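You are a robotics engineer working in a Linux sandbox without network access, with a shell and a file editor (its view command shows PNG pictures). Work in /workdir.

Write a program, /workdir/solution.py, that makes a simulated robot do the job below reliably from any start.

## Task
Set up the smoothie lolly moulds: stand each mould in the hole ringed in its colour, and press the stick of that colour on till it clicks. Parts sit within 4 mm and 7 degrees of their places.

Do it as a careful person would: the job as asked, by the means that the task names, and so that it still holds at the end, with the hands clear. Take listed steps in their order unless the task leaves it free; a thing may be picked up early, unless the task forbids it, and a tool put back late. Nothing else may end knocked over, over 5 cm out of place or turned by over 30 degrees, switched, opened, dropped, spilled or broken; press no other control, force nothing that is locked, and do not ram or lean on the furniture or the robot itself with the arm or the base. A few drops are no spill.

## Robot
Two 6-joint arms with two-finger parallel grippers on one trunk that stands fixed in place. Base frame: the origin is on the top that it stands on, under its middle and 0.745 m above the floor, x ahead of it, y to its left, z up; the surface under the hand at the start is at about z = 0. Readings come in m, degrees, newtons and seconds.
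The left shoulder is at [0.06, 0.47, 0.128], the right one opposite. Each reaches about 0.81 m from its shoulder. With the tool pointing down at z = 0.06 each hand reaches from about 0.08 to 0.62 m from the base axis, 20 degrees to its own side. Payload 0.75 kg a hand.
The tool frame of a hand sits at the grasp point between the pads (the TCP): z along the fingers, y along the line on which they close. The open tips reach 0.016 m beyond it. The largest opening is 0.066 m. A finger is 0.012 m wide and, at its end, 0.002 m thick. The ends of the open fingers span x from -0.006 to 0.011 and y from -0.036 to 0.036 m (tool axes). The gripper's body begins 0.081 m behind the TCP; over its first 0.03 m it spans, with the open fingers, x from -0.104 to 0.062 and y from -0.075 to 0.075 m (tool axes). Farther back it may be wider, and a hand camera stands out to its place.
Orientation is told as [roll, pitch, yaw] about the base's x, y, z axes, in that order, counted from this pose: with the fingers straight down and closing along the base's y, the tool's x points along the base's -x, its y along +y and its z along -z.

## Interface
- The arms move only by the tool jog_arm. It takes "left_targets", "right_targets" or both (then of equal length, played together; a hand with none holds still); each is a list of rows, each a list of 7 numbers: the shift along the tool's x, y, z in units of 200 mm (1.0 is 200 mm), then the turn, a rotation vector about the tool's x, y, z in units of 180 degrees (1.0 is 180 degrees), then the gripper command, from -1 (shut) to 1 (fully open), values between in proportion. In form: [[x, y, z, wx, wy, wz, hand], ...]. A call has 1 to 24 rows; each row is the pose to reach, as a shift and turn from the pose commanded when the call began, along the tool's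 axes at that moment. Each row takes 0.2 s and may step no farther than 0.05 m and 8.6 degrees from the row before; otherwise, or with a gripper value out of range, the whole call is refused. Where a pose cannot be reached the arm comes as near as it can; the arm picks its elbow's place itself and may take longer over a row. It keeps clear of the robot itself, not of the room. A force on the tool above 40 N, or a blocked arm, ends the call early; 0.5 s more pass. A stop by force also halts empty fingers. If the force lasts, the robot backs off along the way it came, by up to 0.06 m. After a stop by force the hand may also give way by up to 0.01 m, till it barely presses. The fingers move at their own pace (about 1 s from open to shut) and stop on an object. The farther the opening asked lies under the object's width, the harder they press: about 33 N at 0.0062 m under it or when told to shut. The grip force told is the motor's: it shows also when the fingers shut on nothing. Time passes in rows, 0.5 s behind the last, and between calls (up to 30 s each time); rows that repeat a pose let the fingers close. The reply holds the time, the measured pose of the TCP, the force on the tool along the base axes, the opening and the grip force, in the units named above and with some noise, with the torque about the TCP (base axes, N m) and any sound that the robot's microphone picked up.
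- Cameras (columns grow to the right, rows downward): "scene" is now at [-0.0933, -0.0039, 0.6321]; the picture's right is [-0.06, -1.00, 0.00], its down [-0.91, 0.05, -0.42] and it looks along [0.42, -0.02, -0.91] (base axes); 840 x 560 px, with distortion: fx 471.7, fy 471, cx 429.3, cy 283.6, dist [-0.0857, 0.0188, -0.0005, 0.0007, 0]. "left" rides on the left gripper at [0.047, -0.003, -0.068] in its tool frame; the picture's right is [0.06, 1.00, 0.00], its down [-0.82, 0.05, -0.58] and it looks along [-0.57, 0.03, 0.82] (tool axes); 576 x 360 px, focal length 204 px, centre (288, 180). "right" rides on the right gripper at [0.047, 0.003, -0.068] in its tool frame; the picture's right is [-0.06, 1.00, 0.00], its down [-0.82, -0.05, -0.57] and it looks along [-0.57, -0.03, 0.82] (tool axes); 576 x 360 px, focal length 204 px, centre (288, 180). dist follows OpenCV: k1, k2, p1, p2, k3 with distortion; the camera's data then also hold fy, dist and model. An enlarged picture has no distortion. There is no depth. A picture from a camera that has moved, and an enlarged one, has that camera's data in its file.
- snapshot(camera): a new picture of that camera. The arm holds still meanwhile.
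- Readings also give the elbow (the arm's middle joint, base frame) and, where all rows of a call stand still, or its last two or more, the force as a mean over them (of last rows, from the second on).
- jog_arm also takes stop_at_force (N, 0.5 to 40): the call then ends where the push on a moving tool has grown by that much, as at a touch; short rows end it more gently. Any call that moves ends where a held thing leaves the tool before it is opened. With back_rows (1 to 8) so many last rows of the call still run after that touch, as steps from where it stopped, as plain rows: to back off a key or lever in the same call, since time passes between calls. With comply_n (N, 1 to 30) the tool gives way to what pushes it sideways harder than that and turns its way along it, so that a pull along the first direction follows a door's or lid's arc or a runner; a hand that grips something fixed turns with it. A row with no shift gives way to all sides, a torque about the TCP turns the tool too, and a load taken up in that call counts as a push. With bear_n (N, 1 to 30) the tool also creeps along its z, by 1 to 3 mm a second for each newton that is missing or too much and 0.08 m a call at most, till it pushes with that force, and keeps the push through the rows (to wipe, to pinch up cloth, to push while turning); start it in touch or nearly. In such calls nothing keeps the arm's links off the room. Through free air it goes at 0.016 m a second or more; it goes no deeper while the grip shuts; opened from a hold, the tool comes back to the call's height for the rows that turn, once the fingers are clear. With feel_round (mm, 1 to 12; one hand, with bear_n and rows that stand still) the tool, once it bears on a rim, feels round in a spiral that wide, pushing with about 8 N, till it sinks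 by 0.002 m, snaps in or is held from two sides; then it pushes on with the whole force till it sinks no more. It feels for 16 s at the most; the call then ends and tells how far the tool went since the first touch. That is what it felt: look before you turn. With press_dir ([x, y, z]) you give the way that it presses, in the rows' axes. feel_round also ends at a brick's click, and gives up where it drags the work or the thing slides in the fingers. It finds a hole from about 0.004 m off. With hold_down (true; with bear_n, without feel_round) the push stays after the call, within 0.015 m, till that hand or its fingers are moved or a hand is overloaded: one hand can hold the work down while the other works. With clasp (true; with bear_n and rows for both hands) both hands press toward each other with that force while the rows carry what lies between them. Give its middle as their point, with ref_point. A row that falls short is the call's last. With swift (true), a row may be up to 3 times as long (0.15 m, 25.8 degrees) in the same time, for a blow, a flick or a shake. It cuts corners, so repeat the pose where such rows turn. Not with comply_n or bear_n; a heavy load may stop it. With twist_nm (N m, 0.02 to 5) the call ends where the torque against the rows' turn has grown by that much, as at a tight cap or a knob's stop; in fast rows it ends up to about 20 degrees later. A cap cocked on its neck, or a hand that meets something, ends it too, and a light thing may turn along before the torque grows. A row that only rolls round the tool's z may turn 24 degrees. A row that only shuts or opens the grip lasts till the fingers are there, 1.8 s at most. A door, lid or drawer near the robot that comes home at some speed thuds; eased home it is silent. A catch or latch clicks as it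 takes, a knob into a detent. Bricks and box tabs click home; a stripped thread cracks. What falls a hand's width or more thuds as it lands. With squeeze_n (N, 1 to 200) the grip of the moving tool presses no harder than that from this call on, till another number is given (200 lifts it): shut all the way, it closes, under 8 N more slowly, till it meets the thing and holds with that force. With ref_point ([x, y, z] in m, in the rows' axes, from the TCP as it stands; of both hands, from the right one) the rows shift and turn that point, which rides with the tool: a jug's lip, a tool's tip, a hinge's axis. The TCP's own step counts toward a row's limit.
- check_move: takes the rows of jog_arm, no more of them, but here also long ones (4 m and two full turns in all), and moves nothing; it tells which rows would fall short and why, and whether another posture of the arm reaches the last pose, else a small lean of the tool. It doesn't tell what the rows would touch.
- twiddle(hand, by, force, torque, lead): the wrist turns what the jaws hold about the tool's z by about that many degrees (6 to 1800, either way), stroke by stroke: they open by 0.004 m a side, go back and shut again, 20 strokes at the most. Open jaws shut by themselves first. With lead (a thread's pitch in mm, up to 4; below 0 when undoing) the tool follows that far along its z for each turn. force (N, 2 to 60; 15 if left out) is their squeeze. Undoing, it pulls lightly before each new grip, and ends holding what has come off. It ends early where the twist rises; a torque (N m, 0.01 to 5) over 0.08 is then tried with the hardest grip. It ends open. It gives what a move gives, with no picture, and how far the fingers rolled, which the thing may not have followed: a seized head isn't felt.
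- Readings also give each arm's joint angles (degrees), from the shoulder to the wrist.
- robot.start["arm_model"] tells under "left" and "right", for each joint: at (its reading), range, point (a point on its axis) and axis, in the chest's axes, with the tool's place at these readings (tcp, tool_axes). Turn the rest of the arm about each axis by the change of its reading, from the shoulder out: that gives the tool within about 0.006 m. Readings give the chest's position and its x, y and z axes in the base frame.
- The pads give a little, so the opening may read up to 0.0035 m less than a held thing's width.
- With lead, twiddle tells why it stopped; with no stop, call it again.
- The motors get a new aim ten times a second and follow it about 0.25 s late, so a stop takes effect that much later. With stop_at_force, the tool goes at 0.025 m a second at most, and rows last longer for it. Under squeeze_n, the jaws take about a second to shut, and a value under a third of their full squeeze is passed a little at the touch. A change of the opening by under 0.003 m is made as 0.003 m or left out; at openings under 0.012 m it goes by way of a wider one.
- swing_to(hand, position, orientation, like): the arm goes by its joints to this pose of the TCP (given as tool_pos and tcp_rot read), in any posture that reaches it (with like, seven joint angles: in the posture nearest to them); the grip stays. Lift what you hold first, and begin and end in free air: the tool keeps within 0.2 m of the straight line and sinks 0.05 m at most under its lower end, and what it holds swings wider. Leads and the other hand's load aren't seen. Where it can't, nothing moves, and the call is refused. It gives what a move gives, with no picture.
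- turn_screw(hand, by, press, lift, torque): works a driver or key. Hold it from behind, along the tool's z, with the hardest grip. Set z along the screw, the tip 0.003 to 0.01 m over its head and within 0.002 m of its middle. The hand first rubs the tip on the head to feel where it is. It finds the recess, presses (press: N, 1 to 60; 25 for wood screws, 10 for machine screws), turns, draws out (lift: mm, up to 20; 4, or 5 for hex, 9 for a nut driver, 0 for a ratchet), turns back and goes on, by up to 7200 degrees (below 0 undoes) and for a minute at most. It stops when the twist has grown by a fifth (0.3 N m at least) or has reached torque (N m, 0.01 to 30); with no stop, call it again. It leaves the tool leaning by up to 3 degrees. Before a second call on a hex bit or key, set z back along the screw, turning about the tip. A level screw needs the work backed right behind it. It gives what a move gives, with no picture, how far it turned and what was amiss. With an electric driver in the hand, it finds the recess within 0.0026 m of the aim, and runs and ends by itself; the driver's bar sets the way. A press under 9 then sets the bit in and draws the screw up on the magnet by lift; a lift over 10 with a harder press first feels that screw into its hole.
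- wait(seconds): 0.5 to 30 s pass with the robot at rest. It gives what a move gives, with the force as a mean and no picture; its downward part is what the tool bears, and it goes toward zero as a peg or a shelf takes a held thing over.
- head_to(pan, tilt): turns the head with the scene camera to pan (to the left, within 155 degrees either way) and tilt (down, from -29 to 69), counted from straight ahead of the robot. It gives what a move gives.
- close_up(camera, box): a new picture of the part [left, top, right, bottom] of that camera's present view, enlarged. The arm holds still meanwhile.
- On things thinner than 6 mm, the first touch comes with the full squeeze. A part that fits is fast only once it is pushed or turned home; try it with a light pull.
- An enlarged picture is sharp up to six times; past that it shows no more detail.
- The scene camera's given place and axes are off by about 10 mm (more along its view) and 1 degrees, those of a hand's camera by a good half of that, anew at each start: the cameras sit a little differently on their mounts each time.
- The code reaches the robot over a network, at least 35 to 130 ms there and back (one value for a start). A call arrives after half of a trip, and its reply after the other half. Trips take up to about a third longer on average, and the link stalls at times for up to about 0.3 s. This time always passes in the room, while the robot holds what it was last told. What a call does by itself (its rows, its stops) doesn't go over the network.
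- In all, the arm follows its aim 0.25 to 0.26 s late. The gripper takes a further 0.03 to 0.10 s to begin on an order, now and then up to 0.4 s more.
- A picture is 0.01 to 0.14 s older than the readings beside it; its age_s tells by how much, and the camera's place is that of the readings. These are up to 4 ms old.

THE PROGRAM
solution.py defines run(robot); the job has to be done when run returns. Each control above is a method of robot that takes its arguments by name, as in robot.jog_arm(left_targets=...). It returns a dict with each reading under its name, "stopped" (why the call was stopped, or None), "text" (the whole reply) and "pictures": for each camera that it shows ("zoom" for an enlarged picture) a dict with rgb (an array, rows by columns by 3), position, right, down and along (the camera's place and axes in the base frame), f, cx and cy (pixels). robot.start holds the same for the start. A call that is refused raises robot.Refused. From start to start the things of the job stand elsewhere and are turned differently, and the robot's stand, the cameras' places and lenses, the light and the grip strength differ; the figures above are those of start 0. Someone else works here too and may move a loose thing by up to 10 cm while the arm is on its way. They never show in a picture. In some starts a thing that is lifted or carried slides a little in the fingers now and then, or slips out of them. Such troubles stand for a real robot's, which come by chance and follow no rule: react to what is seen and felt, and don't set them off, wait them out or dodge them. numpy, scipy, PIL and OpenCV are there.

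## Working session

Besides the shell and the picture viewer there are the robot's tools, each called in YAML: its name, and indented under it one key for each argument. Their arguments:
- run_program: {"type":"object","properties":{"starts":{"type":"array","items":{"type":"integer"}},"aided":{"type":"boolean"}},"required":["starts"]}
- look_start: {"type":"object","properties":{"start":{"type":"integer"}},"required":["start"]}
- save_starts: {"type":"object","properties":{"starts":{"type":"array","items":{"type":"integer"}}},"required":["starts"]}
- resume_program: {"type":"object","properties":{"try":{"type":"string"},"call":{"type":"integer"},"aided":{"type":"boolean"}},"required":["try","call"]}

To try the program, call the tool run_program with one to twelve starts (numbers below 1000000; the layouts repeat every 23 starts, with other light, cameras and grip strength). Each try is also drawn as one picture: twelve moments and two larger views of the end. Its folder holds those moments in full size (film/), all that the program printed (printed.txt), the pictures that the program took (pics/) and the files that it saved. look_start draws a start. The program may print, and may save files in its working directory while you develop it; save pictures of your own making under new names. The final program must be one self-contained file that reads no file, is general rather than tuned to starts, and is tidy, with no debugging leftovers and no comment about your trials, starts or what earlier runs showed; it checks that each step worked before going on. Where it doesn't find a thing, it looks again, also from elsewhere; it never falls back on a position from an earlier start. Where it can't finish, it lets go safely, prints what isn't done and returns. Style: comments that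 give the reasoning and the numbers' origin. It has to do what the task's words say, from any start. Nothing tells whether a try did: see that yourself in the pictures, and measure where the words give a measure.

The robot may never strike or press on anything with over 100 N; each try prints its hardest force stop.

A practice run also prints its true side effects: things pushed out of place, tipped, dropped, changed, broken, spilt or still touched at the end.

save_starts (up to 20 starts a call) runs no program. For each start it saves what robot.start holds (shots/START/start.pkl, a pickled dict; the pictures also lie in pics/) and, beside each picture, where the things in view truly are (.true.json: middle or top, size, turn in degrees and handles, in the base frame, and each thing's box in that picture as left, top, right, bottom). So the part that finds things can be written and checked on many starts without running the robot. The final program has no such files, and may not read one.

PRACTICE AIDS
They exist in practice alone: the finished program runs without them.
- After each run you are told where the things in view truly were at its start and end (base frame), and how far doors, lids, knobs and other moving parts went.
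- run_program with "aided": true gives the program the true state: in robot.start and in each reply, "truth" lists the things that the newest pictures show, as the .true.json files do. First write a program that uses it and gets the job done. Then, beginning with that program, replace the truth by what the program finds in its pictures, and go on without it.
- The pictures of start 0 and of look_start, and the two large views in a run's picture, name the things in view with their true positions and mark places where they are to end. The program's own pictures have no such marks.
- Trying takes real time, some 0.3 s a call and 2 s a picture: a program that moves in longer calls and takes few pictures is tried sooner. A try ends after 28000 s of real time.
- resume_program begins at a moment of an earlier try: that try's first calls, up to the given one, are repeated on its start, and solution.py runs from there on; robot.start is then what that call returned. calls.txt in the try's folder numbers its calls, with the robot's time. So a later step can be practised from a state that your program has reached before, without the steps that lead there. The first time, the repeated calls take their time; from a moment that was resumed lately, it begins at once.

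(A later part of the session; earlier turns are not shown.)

View /workdir/dev/t.png

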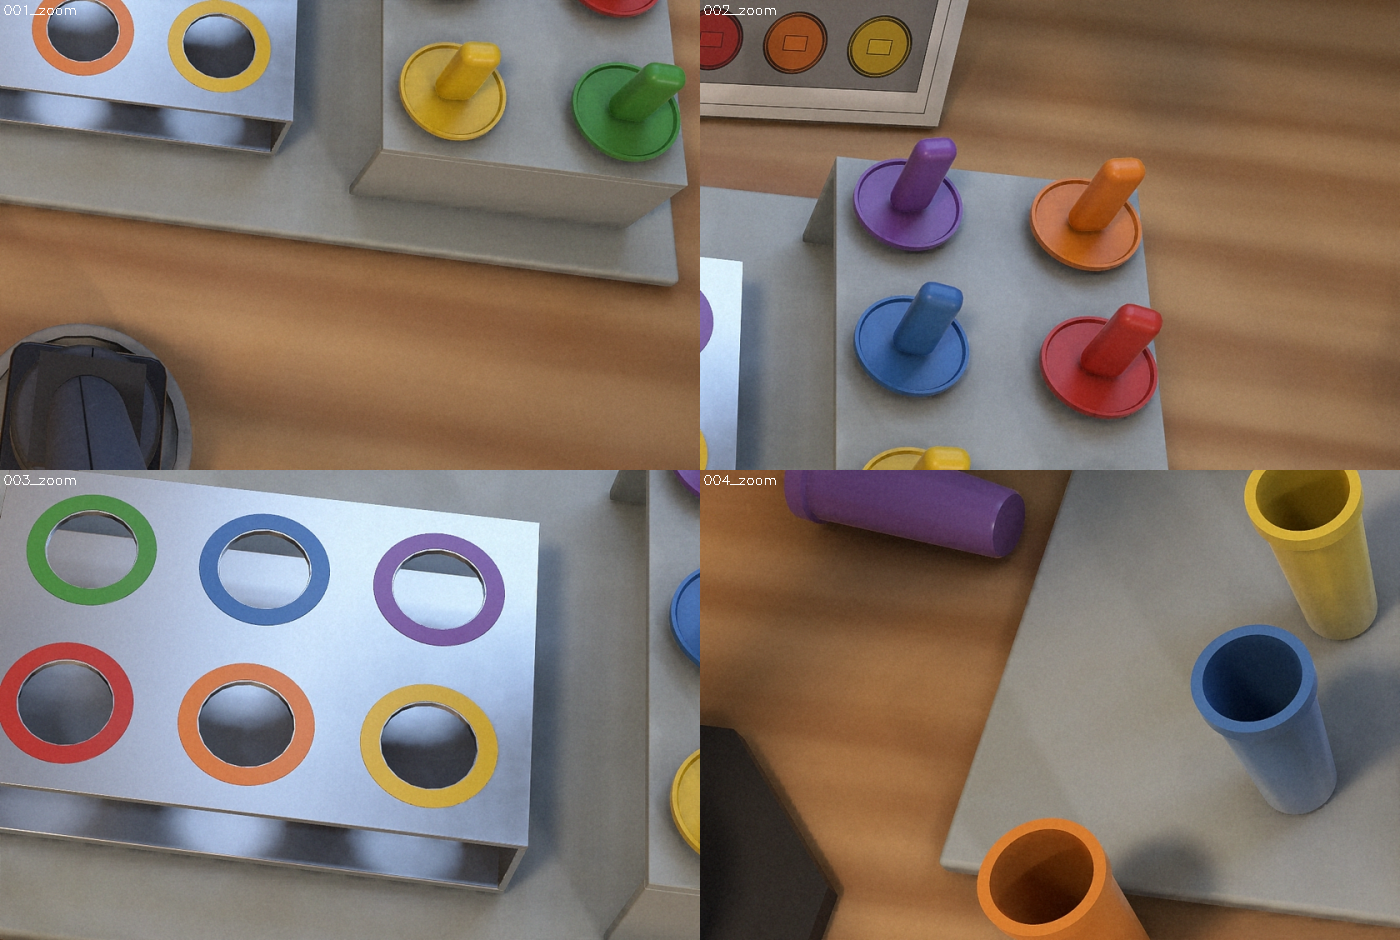

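View /workdir/dev/t2.png

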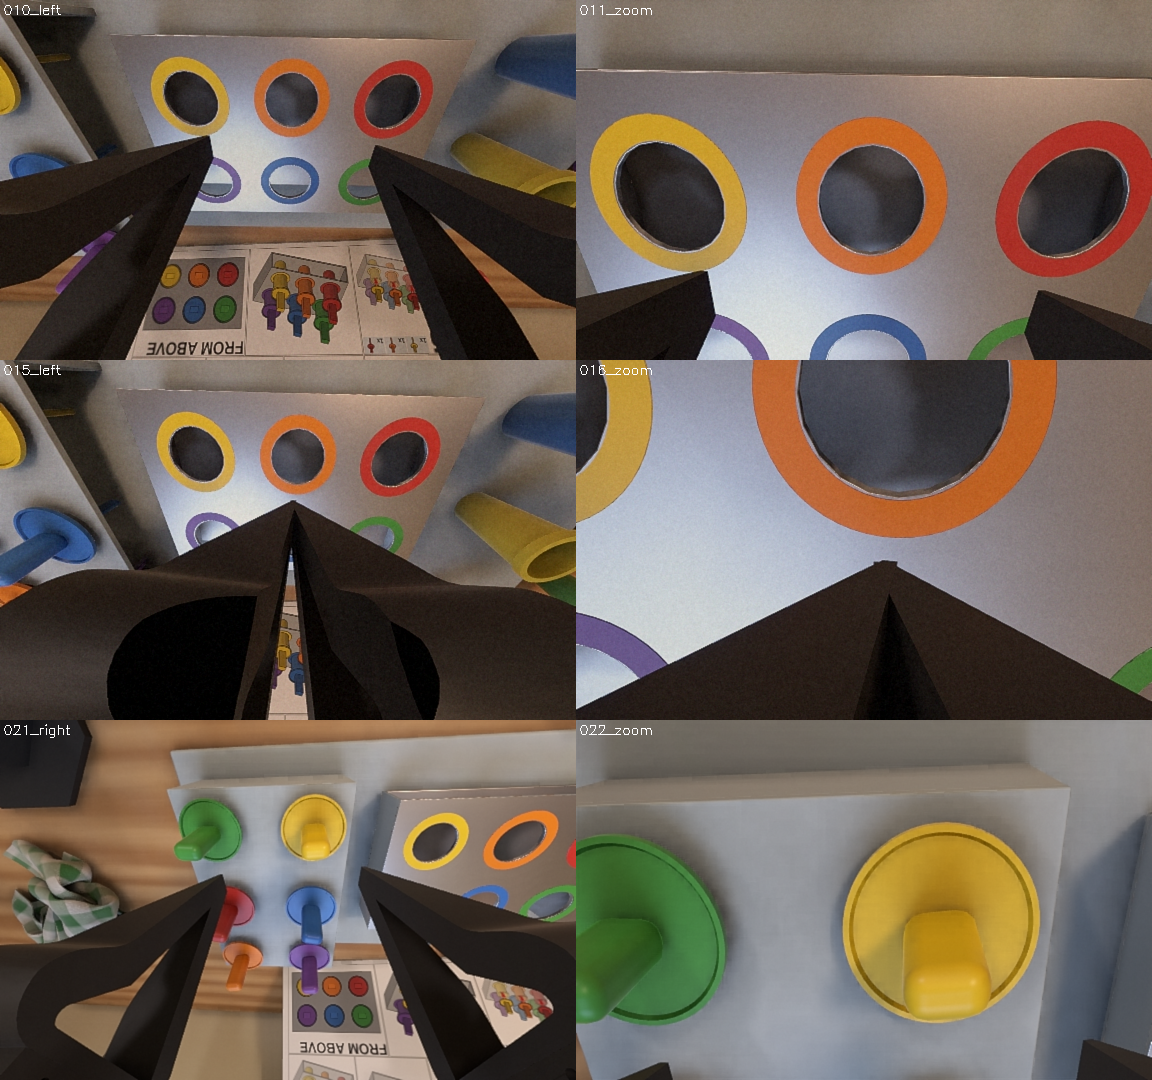

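View /workdir/runs/003_start2/pics/008_zoom.png

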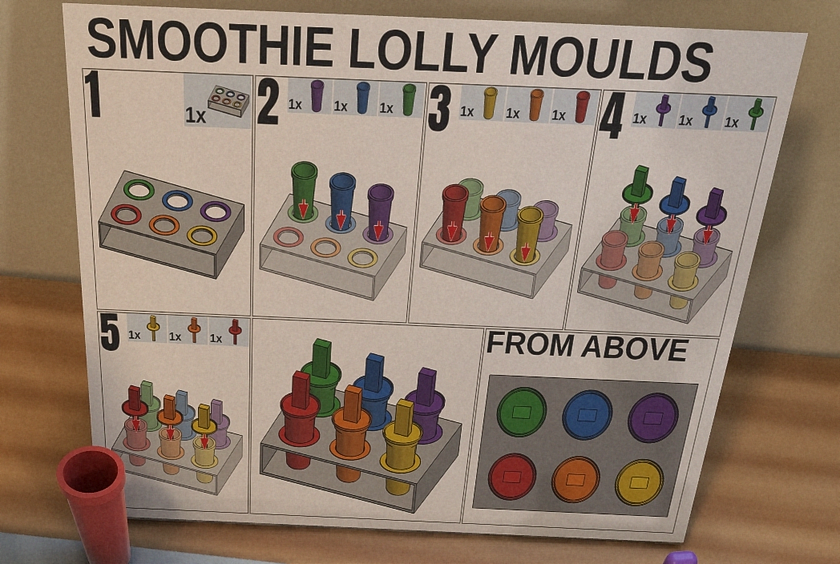

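```bash
cd /workdir; cat > dev/c1.py <<'E'
import pickle,json,numpy as np,cv2
S=set()
for s in range(40):
    d=pickle.load(open(f'shots/{s}/start.pkl','rb'))
    t=json.load(open(f'shots/{s}/pics/000_scene.true.json'))['things']
    for x in t:
        if 'size' in x: S.add((x['name'].split()[-1],tuple(x['size'])))
    if s<24:
        p=d['pictures']
        print(s,d['arm_model']['left']['point'][1],d['arm_model']['right']['point'][1],d['chest position'],p['scene']['f'],np.round(p['scene']['position'],3),p['left']['f'],p['right']['f'],'dist' in p['left'],d['left_tool_pos'],d['right_tool_pos'],d['head pan, tilt'])
print(S)
t=json.load(open(f'shots/2/pics/000_scene.true.json'))['things'];print([x for x in t if x['name']=='purple lolly mould'])
L=pickle.load(open('runs/003_start2/log.pkl','rb'))
for n,r in L:
    if n=='snap': print(r.keys(), r['text'][:100]); break
print([ (k,v) for k,v in L[-3][1].items() if k not in('truth','text')])
E
python3 dev/c1.py
```

```text
0 [0.06, 0.47, 0.0] [0.06, -0.47, 0.0] [0.0001, 0.0, 0.1279] 471.7 [-0.093 -0.004  0.632] 204.3 204.3 False [0.3191, 0.1503, 0.238] [0.3228, -0.1424, 0.2379] [-3.3, 65.2]
1 [0.06, 0.47, 0.0] [0.06, -0.47, 0.0] [-0.0, -0.0001, 0.128] 367.1 [-0.078 -0.001  0.647] 204.3 204.3 False [0.2634, 0.1184, 0.292] [0.3329, -0.1155, 0.2591] [-0.6, 54.0]
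2 [0.06, 0.47, 0.0] [0.06, -0.47, 0.0] [0.0, 0.0, 0.128] 416.1 [-0.092  0.01   0.634] 204.3 204.3 False [0.3069, 0.1741, 0.2379] [0.3253, -0.1367, 0.2376] [8.2, 63.7]
3 [0.06, 0.47, 0.0] [0.06, -0.47, 0.0] [0.0002, -0.0001, 0.1281] 373.2 [-0.076  0.013  0.65 ] 204.3 204.3 False [0.3336, 0.1143, 0.2591] [0.3197, -0.1492, 0.2378] [9.0, 51.5]
4 [0.06, 0.47, 0.0] [0.06, -0.47, 0.0] [-0.0, -0.0001, 0.128] 432.5 [-0.086  0.005  0.639] 204.3 204.3 False [0.3385, 0.098, 0.237] [0.2956, -0.1923, 0.2607] [4.1, 59.9]
5 [0.06, 0.47, 0.0] [0.06, -0.47, 0.0] [-0.0, 0.0, 0.128] 473.3 [-0.087  0.003  0.638] 204.3 204.3 False [0.3218, 0.1447, 0.2598] [0.3258, -0.1351, 0.2746] [2.2, 60.7]
6 [0.06, 0.47, 0.0] [0.06, -0.47, 0.0] [-0.0001, 0.0, 0.128] 364.8 [-0.089 -0.004  0.636] 204.3 204.3 False [0.3382, 0.0987, 0.2374] [0.3102, -0.1682, 0.2385] [-3.1, 62.1]
7 [0.06, 0.47, 0.0] [0.06, -0.47, 0.0] [-0.0, -0.0001, 0.1281] 422.1 [-0.088  0.005  0.637] 204.3 204.3 False [0.3232, 0.1421, 0.284] [0.3312, -0.1214, 0.2371] [3.7, 61.5]
8 [0.06, 0.47, 0.0] [0.06, -0.47, 0.0] [-0.0001, -0.0001, 0.1281] 415.8 [-0.089  0.025  0.64 ] 204.3 204.3 False [0.3053, 0.1774, 0.2378] [0.3493, -0.0551, 0.2363] [19.3, 58.9]
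9 [0.06, 0.47, 0.0] [0.06, -0.47, 0.0] [-0.0002, 0.0, 0.128] 420.4 [-0.084 -0.021  0.643] 204.3 204.3 False [0.3335, 0.1142, 0.2376] [0.3054, -0.1775, 0.2381] [-15.4, 56.8]
10 [0.06, 0.47, 0.0] [0.06, -0.47, 0.0] [0.0, -0.0001, 0.128] 470.2 [-0.094 -0.     0.632] 204.3 204.3 False [0.329, 0.1262, 0.2377] [0.2847, -0.2093, 0.2979] [-0.3, 65.7]
11 [0.06, 0.47, 0.0] [0.06, -0.47, 0.0] [-0.0002, -0.0, 0.128] 482.6 [-0.085 -0.017  0.641] 204.3 204.3 False [0.3954, 0.4696, 0.2036] [0.2745, -0.3162, 0.3567] [-13.1, 57.8]
12 [0.06, 0.47, 0.0] [0.06, -0.47, 0.0] [0.0, -0.0002, 0.1279] 421.6 [-0.095 -0.01   0.632] 204.3 204.3 False [0.2881, 0.0087, 0.2369] [0.3188, -0.2705, 0.2805] [-9.1, 65.7]
13 [0.06, 0.47, 0.0] [0.06, -0.47, 0.0] [-0.0001, -0.0, 0.128] 474.4 [-0.089 -0.003  0.635] 204.3 204.3 False [0.2806, 0.0666, 0.2724] [0.343, -0.2385, 0.2385] [-2.1, 62.5]
14 [0.06, 0.47, 0.0] [0.06, -0.47, 0.0] [-0.0001, 0.0, 0.1281] 396.3 [-0.09   0.002  0.635] 204.3 204.3 False [0.3395, 0.0934, 0.2367] [0.3029, -0.1806, 0.238] [1.5, 62.6]
15 [0.06, 0.47, 0.0] [0.06, -0.47, 0.0] [0.0, 0.0001, 0.1279] 393.1 [-0.087 -0.003  0.638] 204.3 204.3 False [0.3408, 0.0896, 0.2374] [0.2999, -0.1871, 0.2932] [-2.2, 60.7]
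16 [0.06, 0.47, 0.0] [0.06, -0.47, 0.0] [-0.0, -0.0001, 0.128] 440.1 [-0.09   0.018  0.637] 204.3 204.3 False [0.3358, 0.1067, 0.2373] [0.3962, -0.4695, 0.2303] [14.5, 61.2]
17 [0.06, 0.47, 0.0] [0.06, -0.47, 0.0] [-0.0, -0.0001, 0.128] 361.1 [-0.087  0.03   0.644] 204.3 204.3 False [0.35, 0.2279, 0.238] [0.3333, -0.1141, 0.2368] [22.6, 56.0]
18 [0.06, 0.47, 0.0] [0.06, -0.47, 0.0] [0.0, 0.0001, 0.1281] 475.1 [-0.083  0.025  0.646] 204.3 204.3 False [0.3124, 0.1648, 0.2383] [0.2793, -0.0717, 0.2699] [17.6, 54.7]
19 [0.06, 0.47, 0.0] [0.06, -0.47, 0.0] [-0.0, 0.0001, 0.1279] 431.7 [-0.079 -0.004  0.646] 204.3 204.3 False [0.288, 0.0043, 0.2393] [0.2824, -0.2131, 0.3231] [-3.1, 54.5]
20 [0.06, 0.47, 0.0] [0.06, -0.47, 0.0] [-0.0, -0.0, 0.128] 480.7 [-0.088  0.014  0.638] 204.3 204.3 False [0.3188, 0.1522, 0.265] [0.3963, -0.4695, 0.2605] [11.2, 60.3]
21 [0.06, 0.47, 0.0] [0.06, -0.47, 0.0] [-0.0, -0.0, 0.1281] 421.9 [-0.079  0.001  0.646] 204.3 204.3 False [0.2741, 0.0914, 0.279] [0.3344, -0.2497, 0.2389] [1.0, 54.8]
22 [0.06, 0.47, 0.0] [0.06, -0.47, 0.0] [-0.0001, 0.0, 0.1281] 373.2 [-0.091  0.004  0.634] 204.3 204.3 False [0.3336, 0.113, 0.2373] [0.321, -0.1458, 0.2378] [3.0, 63.6]
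23 [0.06, 0.47, 0.0] [0.06, -0.47, 0.0] [0.0002, 0.0001, 0.1279] 408.7 [-0.088 -0.001  0.636] 204.3 204.3 False [0.3344, 0.1116, 0.2374] [0.3276, -0.1317, 0.2377] [-0.7, 61.6]
{('stick', (0.049, 0.049, 0.106)), ('stand', (0.212, 0.14, 0.05)), ('mould', (0.042, 0.042, 0.086)), ('leaflet', (0.42, 0.193, 0.265)), ('board', (0.62, 0.26, 0.077))}
[{'name': 'purple lolly mould', 'centre': [0.273, 0.389, 0.018], 'size': [0.042, 0.042, 0.086], 'yaw': 168.0, 'tilt': 85, 'foot_top_z': [-0.016, 0.051], 'box': [218, 207, 273, 241]}]
dict_keys(['stopped', 'text', 'taken', 'truth', 'pictures']) taken
[('stopped', None), ('clock', 16.9), ('left_tool_pos', [0.1982, 0.2967, 0.2404]), ('left_tcp_rot', [-0.6, 0.0, -0.3]), ('left_wrist_force', [4.6, -5.7, 2.6]), ('left_torque', [-0.12, -0.21, 0.03]), ('left_width', 0.0659), ('left_finger_force', 0.0), ('left_joint angles', [51.1, -26.3, 0.0, 113.1, 0.4, 92.8, 50.8]), ('left_elbow', [0.0098, 0.532, 0.423]), ('right_tool_pos', [0.1685, -0.1587, 0.1716]), ('right_tcp_rot', [-0.6, 0.0, -0.3]), ('right_wrist_force', [-2.7, -7.2, -1.3]), ('right_torque', [-0.23, 0.19, -0.04]), ('right_width', 0.0659), ('right_finger_force', 0.1), ('right_joint angles', [70.9, -4.2, 0.0, 105.7, -0.2, 79.0, 71.1]), ('right_elbow', [0.072, -0.435, 0.4321]), ("right joints allow a turn about the tool's z of", [100.0, -240.0]), ('chest position', [0.0, 0.0, 0.128]), ('chest axes', [[1.0, 0.0, 0.0], [0.0, 1.0, 0.0], [0.0, 0.0, 1.0]]), ('head pan, tilt', [8.2, 63.7]), ('pictures', {})]
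```

```bash
cd /workdir; cat > dev/c2.py <<'E'
import pickle,json,numpy as np,cv2
# log chroma histograms of raw pictures
tiles=[]
for s in [0,2,3,6,8,11,12,19,20,23]:
  row=[]
  for cam in ['scene','left','right']:
    d=pickle.load(open(f'shots/{s}/start.pkl','rb'))
    im=cv2.GaussianBlur(d['pictures'][cam]['rgb'].astype(np.float32),(0,0),1.0)
    px=im.reshape(-1,3); px=px[px.max(1)>60]
    l=np.log(px+8)
    a=(l[:,0]-l[:,1])/2**.5; b=(l[:,0]+l[:,1]-2*l[:,2])/6**.5
    N=240
    i=np.clip((N/2+a*N/3.2).astype(int),0,N-1); j=np.clip((N*.62-b*N/3.2).astype(int),0,N-1)
    H=np.zeros((N,N));C=np.zeros((N,N,3)); np.add.at(H,(j,i),1); np.add.at(C,(j,i),px)
    C/=np.maximum(H,1)[...,None]; C=C/np.maximum(C.max(2,keepdims=True),1)*255*np.clip(np.log1p(H)/3.5,0,1)[...,None]
    C=C[:,:,::-1].astype(np.uint8).copy()
    cv2.line(C,(N//2,0),(N//2,N),(60,60,60));cv2.line(C,(0,int(N*.62)),(N,int(N*.62)),(60,60,60))
    cv2.putText(C,f'{s} {cam}',(3,12),0,0.4,(255,255,255)); row.append(C)
  tiles.append(np.hstack(row))
cv2.imwrite('dev/t.png',np.hstack([np.vstack(tiles[:5]),np.vstack(tiles[5:])]))
E
python3 dev/c2.py
```

```text
(no output)
```

View /workdir/dev/t.png

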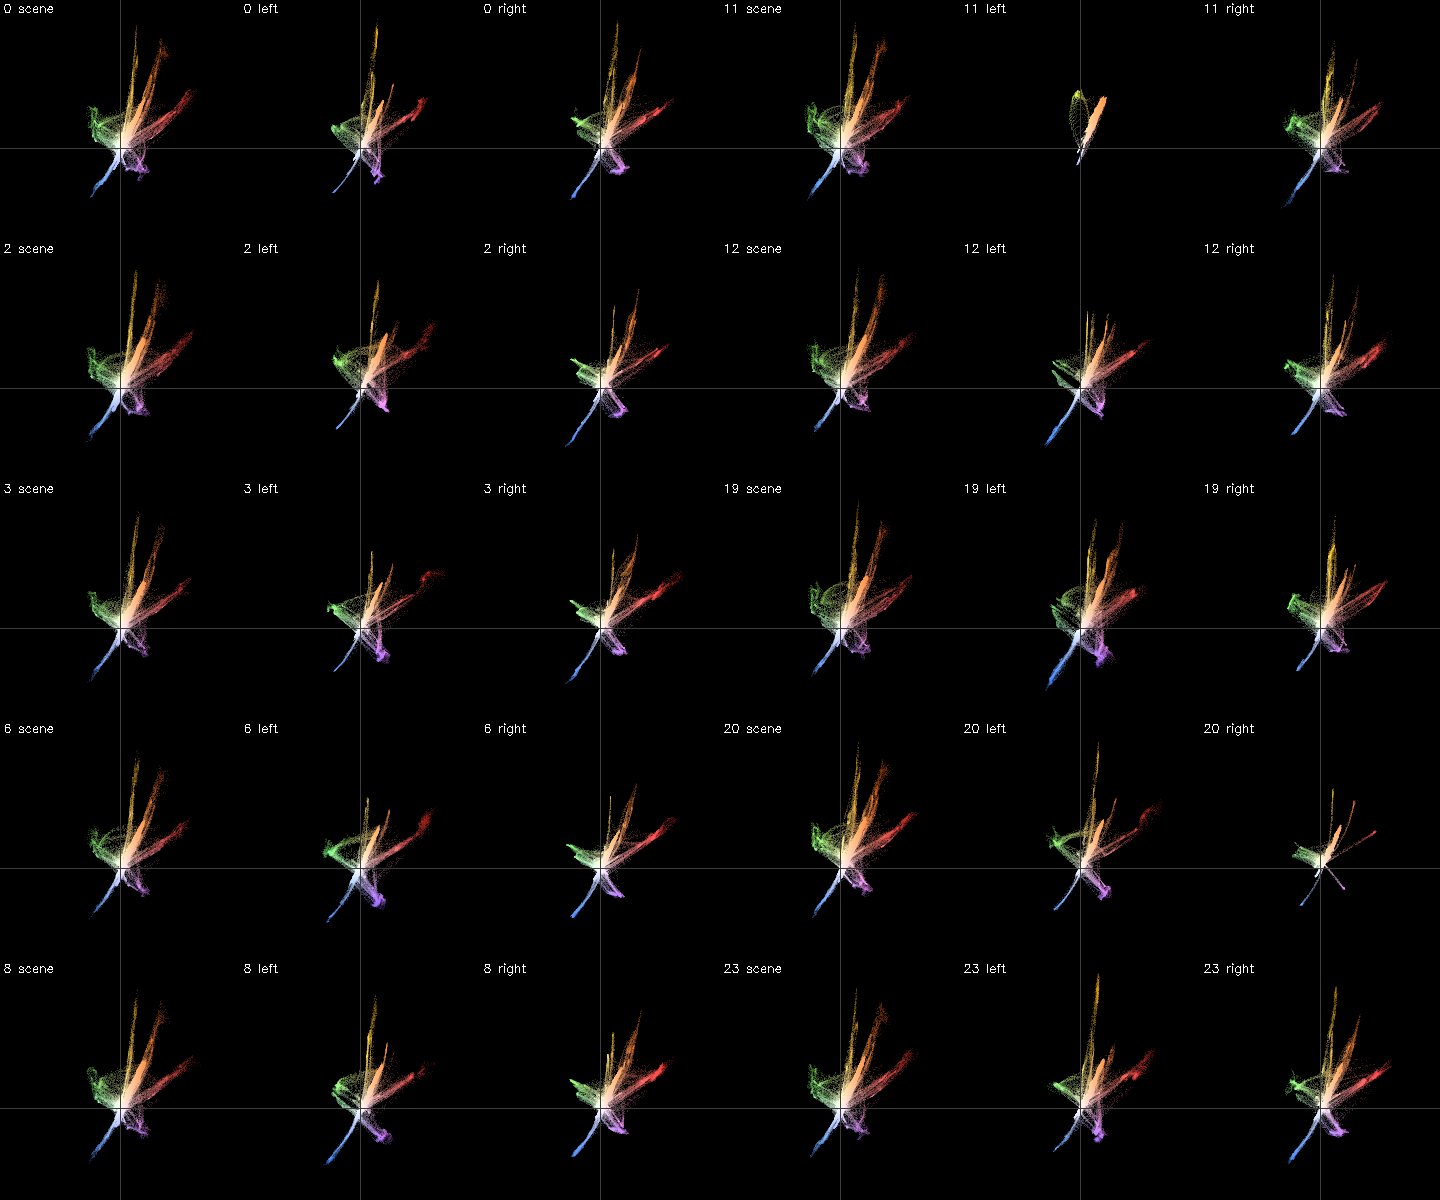

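```bash
cd /workdir; cat > dev/ex.py <<'E'
import numpy as np, pickle
from scipy.spatial.transform import Rotation as Rot
R0=np.diag([-1.,1,-1])
def RR(psi,tau=0,roll=0): return (Rot.from_euler('z',psi,degrees=True)*Rot.from_euler('y',-tau,degrees=True)*Rot.from_euler('x',roll,degrees=True)).as_matrix()@R0
def pose(r,h):
    return np.array(r[h+'_tool_pos']), Rot.from_euler('xyz',r[h+'_tcp_rot'],degrees=True).as_matrix()@R0
class Ex:
    def __init__(s,robot): s.r=robot; s.last=robot.start; s.log=[('start',None,robot.start)]; s.g={'left':1,'right':1}
    def call(s,name,**k):
        r=getattr(s.r,name)(**k)
        if 'left_tool_pos' in r: s.last=r
        s.log.append((name,k,r)); return r
    def go(s,h,p,R,g=None,step=0.03,hold=1,**k):
        if g is not None: s.g[h]=g
        p0,Ra=pose(s.last,h)
        d=Ra.T@(np.array(p)-p0); w=Rot.from_matrix(Ra.T@R).as_rotvec()
        n=int(max(1,np.ceil(np.linalg.norm(d)/step),np.ceil(np.degrees(np.linalg.norm(w))/8)))
        rows=[[float(v) for v in list(d*(i/n)/0.2)+list(w*(i/n)/np.pi)+[s.g[h]]] for i in range(1,n+1)]
        rows+= [rows[-1]]*hold
        return s.call('jog_arm',**{h+'_targets':rows},**k)
    def save(s): pickle.dump(s.log,open('log.pkl','wb'))
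E
cat > solution.py <<'E'
import sys; sys.path.insert(0,'/workdir/dev')
from ex import *
def run(robot):
    e=Ex(robot); rng=np.random.default_rng(1)
    st=[t for t in robot.start['truth'] if t['name']=='lolly stand'][0]
    c=np.array(st['centre'][:2]+[0.062])
    for h,sg in (('left',1),('right',-1)):
        e.go(h,[0.3,0.42*sg,0.25],RR(0))
    for h,sg in (('left',1),('right',-1)):
        n=0
        while n<26:
            psi=-sg*rng.uniform(0,120); tau=rng.choice([0,0,rng.uniform(0,45)]); R=RR(psi,tau,rng.uniform(-5,5))
            ray=R@np.array([-np.sin(.3),0,np.cos(.3)])
            cam=c+[rng.uniform(-.04,.04),rng.uniform(-.04,.04),0]-ray*rng.uniform(0.15,0.28)
            p=cam-R@[0.047,0,-0.068]
            w=p-0.2*R[:,2]
            if p[2]<0.165 or cam[2]<0.19 or np.linalg.norm(w-[0.06,0.47*sg,0.128])>0.585 or min(p[0],w[0])<0.14: continue
            n+=1
            r=e.go(h,p,R)
            print(h,n,np.round((pose(r,h)[0]-p)*1000,1),r['stopped'],end=' | ')
            e.call('snapshot',camera=h)
        p,R=c+[0,0.02*sg,0.11],RR(-sg*65)
        e.go(h,p,R); e.go(h,p,R); e.call('snapshot',camera=h)
        print()
        for d in [(0,0,-1),(0,0,-1),(0,0,1),(0,0,1),(0,0,1),(1,0,0),(1,0,0),(-1,0,0),(-1,0,0),(0,1,0),(0,1,0),(0,-1,0),(0,-1,0)]:
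            p0,R0_=pose(e.last,h)
            r=e.go(h,p0+np.array(d)*0.002,R0_)
            print(d,np.round((pose(r,h)[0]-p0)*1000,1),r[h+'_tcp_rot'],r[h+'_wrist_force'])
            e.call('snapshot',camera=h)
        for g in (1,0.2,-0.5):
            e.go(h,p,R,g,hold=4); e.call('snapshot',camera=h); e.call('close_up',camera=h,box=[144,80,432,260])
        e.go(h,p+[0,0,0.06],R,1)
        e.go(h,[0.3,0.42*sg,0.25],RR(0))
    e.save()
E
```

```text
(no output)
```

run_program:
  starts: [0]
  aided: true

```text
start 0: the program ran to its end; ended at 169 s after 186 calls; force stops 0; side effects: none; picture: runs/004_start0/film.png
truly, at the start (base frame, m): red lolly mould middle [0.281, 0.194, 0.055], turned 122.0 degrees; orange lolly mould middle [0.097, 0.244, 0.043], turned -5.0 degrees; yellow lolly mould middle [0.34, -0.022, 0.055], turned -28.0 degrees; green lolly mould middle [0.402, 0.276, 0.043], turned 2.0 degrees; blue lolly mould middle [0.199, 0.234, 0.055], turned 123.0 degrees; purple lolly mould middle [0.288, 0.347, 0.043], turned -69.0 degrees; red lolly stick middle [0.246, -0.235, 0.076], turned -102.0 degrees; orange lolly stick middle [0.321, -0.235, 0.076], turned -79.0 degrees; yellow lolly stick middle [0.171, -0.155, 0.076], turned -86.0 degrees; green lolly stick middle [0.171, -0.235, 0.076], turned -93.0 degrees; blue lolly stick middle [0.246, -0.155, 0.076], turned -100.0 degrees; purple lolly stick middle [0.321, -0.155, 0.076], turned -77.0 degrees; lolly stand middle [0.226, 0.02, 0.037], turned -90.0 degrees; grey drying board middle [0.246, 0.02, 0.039], turned -90.0 degrees; lolly leaflet middle [0.514, -0.007, 0.133], turned -90.0 degrees; green towel middle [0.311, -0.518, 0.021], its own corners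 [[0.351, -0.607, 0.001], [0.276, -0.605, 0.004], [0.221, -0.576, 0.003], [0.349, -0.442, 0.002]], 21% lying open
truly, at the end (base frame, m): red lolly mould middle [0.281, 0.194, 0.055], turned 122.0 degrees; orange lolly mould middle [0.097, 0.244, 0.043], turned -5.0 degrees; yellow lolly mould middle [0.34, -0.022, 0.055], turned -28.0 degrees; green lolly mould middle [0.402, 0.276, 0.043], turned 2.0 degrees; blue lolly mould middle [0.199, 0.234, 0.055], turned 123.0 degrees; purple lolly mould middle [0.288, 0.347, 0.043], turned -69.0 degrees; red lolly stick middle [0.246, -0.235, 0.076], turned -102.0 degrees; orange lolly stick middle [0.321, -0.235, 0.076], turned -79.0 degrees; yellow lolly stick middle [0.171, -0.155, 0.076], turned -86.0 degrees; green lolly stick middle [0.171, -0.235, 0.076], turned -93.0 degrees; blue lolly stick middle [0.246, -0.155, 0.076], turned -100.0 degrees; purple lolly stick middle [0.321, -0.155, 0.076], turned -77.0 degrees; green towel middle [0.311, -0.518, 0.021], its own corners [[0.351, -0.607, 0.001], [0.276, -0.605, 0.004], [0.221, -0.576, 0.003], [0.349, -0.442, 0.002]], 21% lying open
, -1) [ 0.2 -1.  -0.2] [-0.1, -0.5, -64.4] [-0.8, 3.8, 1.2]
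(0, 0, -1) [ 0.6 -1.2 -0.8] [-0.1, -0.8, -64.4] [0.5, -0.3, 4.2]
(0, 0, 1) [-0.1  0.3 -0.2] [-0.1, -0.7, -64.4] [-1.4, 6.6, -1.3]
(0, 0, 1) [-0.6  0.7  0.5] [-0.1, -0.4, -64.4] [-4.0, 11.1, -4.1]
(0, 0, 1) [-0.3  0.5  0.1] [-0.1, -0.2, -64.4] [-2.7, 9.1, -2.9]
(1, 0, 0) [ 0.7 -0.5  1.4] [-0.1, -0.3, -64.4] [-4.6, 10.4, -3.9]
(1, 0, 0) [ 1.7 -0.4  0.6] [-0.1, -0.4, -64.3] [-5.2, 11.1, -4.0]
(-1, 0, 0) [ 0.  -0.1  0. ] [-0.1, -0.4, -64.3] [-3.5, 7.8, -0.8]
(-1, 0, 0) [-1.9 -0.9 -0.3] [-0.1, -0.4, -64.4] [2.0, -4.1, 4.5]
(0, 1, 0) [-0.6  1.8 -3.6] [-0.1, 0.1, -64.4] [2.9, -7.6, 3.2]
(0, 1, 0) [-0.4  1.  -2.1] [0.0, 0.4, -64.4] [4.2, -11.8, 2.3]
(0, -1, 0) [0. 0. 0.] [0.0, 0.4, -64.4] [-0.7, 2.1, -2.3]
(0, -1, 0) [ 0.  -0.6  1.1] [-0.1, 0.2, -64.4] [-3.5, 7.4, -4.4]
right 1 [-0.4 -3.1 -3.7] None | right 2 [ 7.1 -2.  -9. ] None | right 3 [-3.3  1.7 24.9] None | right 4 [-2.5  2.   2.3] None | right 5 [  3.    1.2 -12.3] None | right 6 [ 0.2 -2.  11.2] None | right 7 [-1.2  0.8 -0.1] None | right 8 [-1.   0.4 -0.1] None | right 9 [ 6.1 -1.8 -2.9] None | right 10 [-0.3 -0.5 -0.9] None | right 11 [ 2.8 -0.6 -6.5] None | right 12 [-2.5 -0.9  6.4] None | right 13 [ 1.1  4.4 -8.9] None | right 14 [ 1.2 -1.5 12.7] None | right 15 [ 1.5 -0.7 -7.6] None | right 16 [ -0.6 -14.5   3.5] None | right 17 [-2.7  1.1  0.1] None | right 18 [ 4.1 -5.9  1.6] None | right 19 [-0.5  2.9 -5.1] None | right 20 [-0.3 -0.5  8.1] None | right 21 [ 0.7 -0.9 -3.9] None | right 22 [15.6  0.2  0.8] None | right 23 [-0.8 -2.9  9. ] None | right 24 [ 3.  -0.3 -4.3] None | right 25 [-0.9  3.4 -6.2] None | right 26 [ 1.6 -1.1 -3. ] None | 
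(0, 0, -1) [ 0.   0.1 -1.2] [0.3, -0.2, 65.2] [5.0, 15.7, 4.0]
(0, 0, -1) [ 0.1 -0.5 -2.7] [0.3, -0.1, 65.1] [5.2, 16.8, 3.5]
(0, 0, 1) [ 0.7 -0.1  0. ] [0.3, -0.1, 65.0] [2.4, 5.5, -2.6]
(0, 0, 1) [-0.2 -1.1  0.3] [0.3, 0.2, 65.0] [-0.5, -1.1, -5.8]
(0, 0, 1) [ 0.4 -0.1  2.4] [0.3, 0.2, 65.0] [-0.4, -0.4, -6.2]
(1, 0, 0) [ 1.8 -0.2  1.1] [0.3, 0.0, 64.9] [-1.0, -0.4, -6.0]
(1, 0, 0) [1.8 0.5 3.6] [0.3, -0.3, 64.9] [-2.9, -5.8, -5.6]
(-1, 0, 0) [0.  0.  0.1] [0.3, -0.3, 64.9] [1.4, 4.3, -0.2]
(-1, 0, 0) [-0.3  0.   0.1] [0.4, -0.4, 64.9] [3.2, 9.1, 1.0]
(0, 1, 0) [-1.   0.8  0.8] [0.4, -0.5, 64.9] [-2.9, -7.9, -5.3]
(0, 1, 0) [0.3 1.5 4.3] [0.4, -0.9, 64.9] [-4.9, -13.3, -5.7]
(0, -1, 0) [-0.5 -0.5 -0.8] [0.4, -0.8, 64.9] [3.3, 9.5, 4.6]
(0, -1, 0) [-0.3 -1.1 -3.1] [0.4, -0.4, 64.9] [4.6, 13.2, 3.9]
```

```bash
cd /workdir; mkdir -p src; cat > src/a_base.py <<'E'
import math

import cv2
import numpy as np
from scipy.spatial.transform import Rotation


# --------------------------------------------------------------------------
# Poses are 4 x 4 matrices; a_b takes coordinates in frame b to frame a.
# --------------------------------------------------------------------------

UP = np.array([0.0, 0.0, 1.0])


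def frame(rot=None, pos=(0.0, 0.0, 0.0)):
    pose = np.eye(4)
    if rot is not None:
        pose[:3, :3] = rot
    pose[:3, 3] = pos
    return pose


def inverse(pose):
    return frame(pose[:3, :3].T, -pose[:3, :3].T @ pose[:3, 3])


def apply(pose, points):
    return np.asarray(points) @ pose[:3, :3].T + pose[:3, 3]


def turn(vector):
    """The rotation matrix of a rotation vector (radians)."""
    return cv2.Rodrigues(np.asarray(vector, float).reshape(3, 1))[0]


def turn_vector(rot):
    return Rotation.from_matrix(rot).as_rotvec()


def unit(vector):
    return np.asarray(vector, float) / max(np.linalg.norm(vector), 1e-12)


def angle_between(a, b):
    return math.degrees(math.acos(np.clip(unit(a) @ unit(b), -1.0, 1.0)))


def swing(a, b):
    """The smallest rotation that takes direction a to direction b."""
    axis = np.cross(a, b)
    if np.linalg.norm(axis) < 1e-9:
        axis = np.cross(a, [0.6, 0.8, 0.0])
    return turn(unit(axis) * math.radians(angle_between(a, b)))


def yawed(degrees):
    return turn(UP * math.radians(degrees))


def shifted(pose, shift):
    return frame(pose[:3, :3], pose[:3, 3] + shift)


def circle(radius, z, count=48):
    a = np.arange(count) * 2 * math.pi / count
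    return np.c_[radius * np.cos(a), radius * np.sin(a), np.full(count, z)]
E
cat > dev/fit0.py <<'E'
import sys; sys.path[:0]=['/workdir/src']
from a_base import *
HUES={'red':(33,2.0,0.7),'orange':(65,3.0,1.0),'yellow':(84,3.0,0.8),'green':(142,0.8,0.35),'blue':(236,1.2,0.45),'purple':(305,0.8,0.3)}
NAMES=list(HUES)
HT=np.array([HUES[n] for n in NAMES],np.float32)
def colourness(rgb,idx):
    l=np.log(rgb+8)
    a=(l[...,0]-l[...,1])*0.7071; b=(l[...,0]+l[...,1]-2*l[...,2])*0.4082
    h=np.radians(HT[idx,0]); k=HT[idx,1]; full=HT[idx,2]
    c,s=np.cos(h),np.sin(h)
    along=a*c+b*s; across=np.abs(b*c-a*s)
    return np.clip((along-k*np.maximum(across-0.07*along,0))/full,0,1)
class View:
    def __init__(s,p):
        s.rgb=p['rgb']; s.sm=cv2.GaussianBlur(p['rgb'].astype(np.float32),(0,0),0.8)
        s.f=np.array([p['f'],p.get('fy',p['f'])]); s.c=np.array([p['cx'],p['cy']])-0.5; s.dist=p.get('dist')
        R=np.array([p['right'],p['down'],p['along']]).T; u,_,v=np.linalg.svd(R)
        s.T=frame(u@v,p['position']); s.h,s.w=s.rgb.shape[:2]
    def proj(s,X):
        q=X[...,:2]/np.maximum(X[...,2:],1e-3)
        if s.dist is not None:
            k1,k2,p1,p2,k3=s.dist; x,y=q[...,0],q[...,1]; r=x*x+y*y; g=1+k1*r+k2*r*r+k3*r**3
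            q=np.stack([x*g+2*p1*x*y+p2*(r+2*x*x),y*g+p1*(r+2*y*y)+2*p2*x*y],-1)
        return q*s.f+s.c
def edges(v,uv,n,col,reach):
    t=np.arange(-reach-4,reach+4.01,0.5,dtype=np.float32)
    xs=(uv[:,0,None]+n[:,0,None]*t).astype(np.float32); ys=(uv[:,1,None]+n[:,1,None]*t).astype(np.float32)
    rgb=cv2.remap(v.sm,xs,ys,cv2.INTER_LINEAR,borderMode=cv2.BORDER_REPLICATE)
    g=colourness(rgb,col[:,None])
    gr=np.zeros_like(g); gr[:,1:-1]=np.linalg.norm(rgb[:,2:]-rgb[:,:-2],axis=2)
    gs=cv2.blur(g,(3,1)); step=np.roll(gs,4,1)-np.roll(gs,-4,1)
    peak=(gr>=np.roll(gr,1,1))&(gr>np.roll(gr,-1,1))&(np.abs(t)<=reach)
    sc=peak*(gr/(gr+6))*np.clip(step/0.5,0,1)
    j=np.argmax(sc*np.exp(-0.5*(t/reach)**2),1); i=np.arange(len(j)); j=np.clip(j,1,len(t)-2)
    a,b,c=gr[i,j-1],gr[i,j],gr[i,j+1]
    off=t[j]+0.25*np.clip((a-c)/np.minimum(a-2*b+c,-1e-3),-1,1)
    w=sc[i,j]*(uv[:,0]>3)&0 if False else sc[i,j]*((uv[:,0]>3)&(uv[:,1]>3)&(uv[:,0]<v.w-4)&(uv[:,1]<v.h-4))
    return off,w
RINGS=[('green',1,1),('blue',1,0),('purple',1,-1),('red',-1,1),('orange',-1,0),('yellow',-1,-1)]
def rings(ro,ri,px,py,N=48):
    P=[];O=[];C=[]
    u=circle(1,0,N)
    for n,i,j in RINGS:
        c=np.array([i*px/2,j*py,0])
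        P+=[c+u*ro,c+u*ri];O+=[u,-u];C+=[NAMES.index(n)]*2*N
    return np.vstack(P),np.vstack(O),np.array(C)
def normals(v,T,P,O):
    uv=v.proj(apply(T,P)); tg=v.proj(apply(T,P+1e-4*np.cross(UP,O)))-uv; o=v.proj(apply(T,P+1e-4*O))-uv
    n=np.c_[tg[:,1],-tg[:,0]]; n/=np.linalg.norm(n,axis=1,keepdims=True)+1e-12
    return uv,n*np.sign((n*o).sum(1))[:,None]
def coarse(v,T,P,O,C,R=45):
    maps=np.stack([cv2.GaussianBlur(colourness(v.sm,i),(0,0),1.5) for i in range(6)])
    uv,n=normals(v,T,P,O)
    g=np.arange(-R,R+1,2); d=np.stack(np.meshgrid(g,g),-1).reshape(-1,1,2)
    def s(q):
        q=np.rint(q+d).astype(int); ok=(q[...,0]>=0)&(q[...,1]>=0)&(q[...,0]<v.w)&(q[...,1]<v.h)
        return maps[C,np.clip(q[...,1],0,v.h-1),np.clip(q[...,0],0,v.w-1)]*ok
    sc=(s(uv-3*n)-s(uv+3*n)).sum(1); b=d[np.argmax(sc),0]
    m=uv.mean(0); r0=np.r_[(m-v.c)/v.f,1]; r1=np.r_[(m+b-v.c)/v.f,1]
    return frame(swing(r0,r1))@T
from scipy.optimize import least_squares
def fitstand(v,T,geo,free=(),reaches=(10,7,5,3,2,2),outer=False):
    geo=np.array(geo,float); free=list(free)
    P,O,C=rings(*geo); T=coarse(v,T,P[::3],O[::3],C[::3])
    for reach in reaches:
        P,O,C=rings(*geo); uv,n=normals(v,T,P,O); off,w=edges(v,uv,n,C,reach); q=uv+n*off[:,None]
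        if outer: w=w*((np.arange(len(w))//48)%2==0)
        def f(x):
            g=geo.copy(); g[free]+=x[6:]*1e-3
            return ((v.proj(apply(T@frame(turn(x[:3]*0.01),x[3:6]*1e-3),rings(*g)[0]))-q)*n).sum(1)*np.sqrt(w)
        r=least_squares(f,np.zeros(6+len(free)),loss='cauchy',f_scale=reach*0.15,max_nfev=10)
        T=T@frame(turn(r.x[:3]*0.01),r.x[3:6]*1e-3); geo[free]+=r.x[6:]*1e-3
    good=(w>0.3)&(np.abs(off)<1)
    return T,geo,good.sum(),np.sqrt(np.mean(off[good]**2))
E
cat > dev/c3.py <<'E'
from fit0 import *
import pickle
L=pickle.load(open('runs/003_start2/log.pkl','rb'))
pics=[list(r['pictures'].values())[0] for n,r in L if r.get('pictures')]
S=frame(None,[0.226,0.02,0.062])
for k in (2,6,7):
    v=View(pics[k]); T,geo,n,rms=fitstand(v,inverse(v.T)@S,[0.0255,0.018,0.066,0.066],free=(0,1,2))
    print(k,np.round(geo*1000,2),n,rms,np.round((v.T@T)[:3,3],4),np.degrees(turn_vector((v.T@T)[:3,:3])))
    if k==2:
        for u in np.array([[539,523],[528,845]]):
            u=(u-[0,470])*840/700; r=np.r_[(u-v.c)/v.f,1]; Ti=inverse(T); d=Ti[:3,:3]@r; print(Ti[:3,3]-d*Ti[2,3]/d[2])
    if k==6:
        for u in np.array([[111,34],[474,41]]):
            r=np.r_[(u-v.c)/v.f,1]; Ti=inverse(T); d=Ti[:3,:3]@r; print(Ti[:3,3]-d*Ti[2,3]/d[2])
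E
PYTHONPATH=dev python3 dev/c3.py
```

```text
Traceback (most recent call last):
  File "/workdir/dev/c3.py", line 1, in <module>
    from fit0 import *
  File "/workdir/dev/fit0.py", line 2, in <module>
    from a_base import *
  File "/workdir/src/a_base.py", line 3, in <module>
    import cv2
ModuleNotFoundError: No module named 'cv2'
```

```bash
cd /workdir; python3 dev/c3.py
```

```text
2 [24.79 17.77 66.04 66.  ] 545 0.2177587 [0.2208 0.0196 0.0863] [ 0.56323275 -0.10720139  0.91651877]
[ 0.06738632 -0.1026744   0.        ]
[-0.06749833 -0.10281872  0.        ]
6 [24.67 17.06 65.91 66.  ] 466 0.29603848 [0.2189 0.0267 0.0772] [0.97702584 0.76648002 2.38140999]
[-0.06786414 -0.10134773  0.        ]
[-0.06730356  0.10151598  0.        ]
7 [24.73 17.77 65.98 66.  ] 334 0.27669573 [0.219  0.0268 0.0774] [0.88260299 0.73706495 2.42888118]
```

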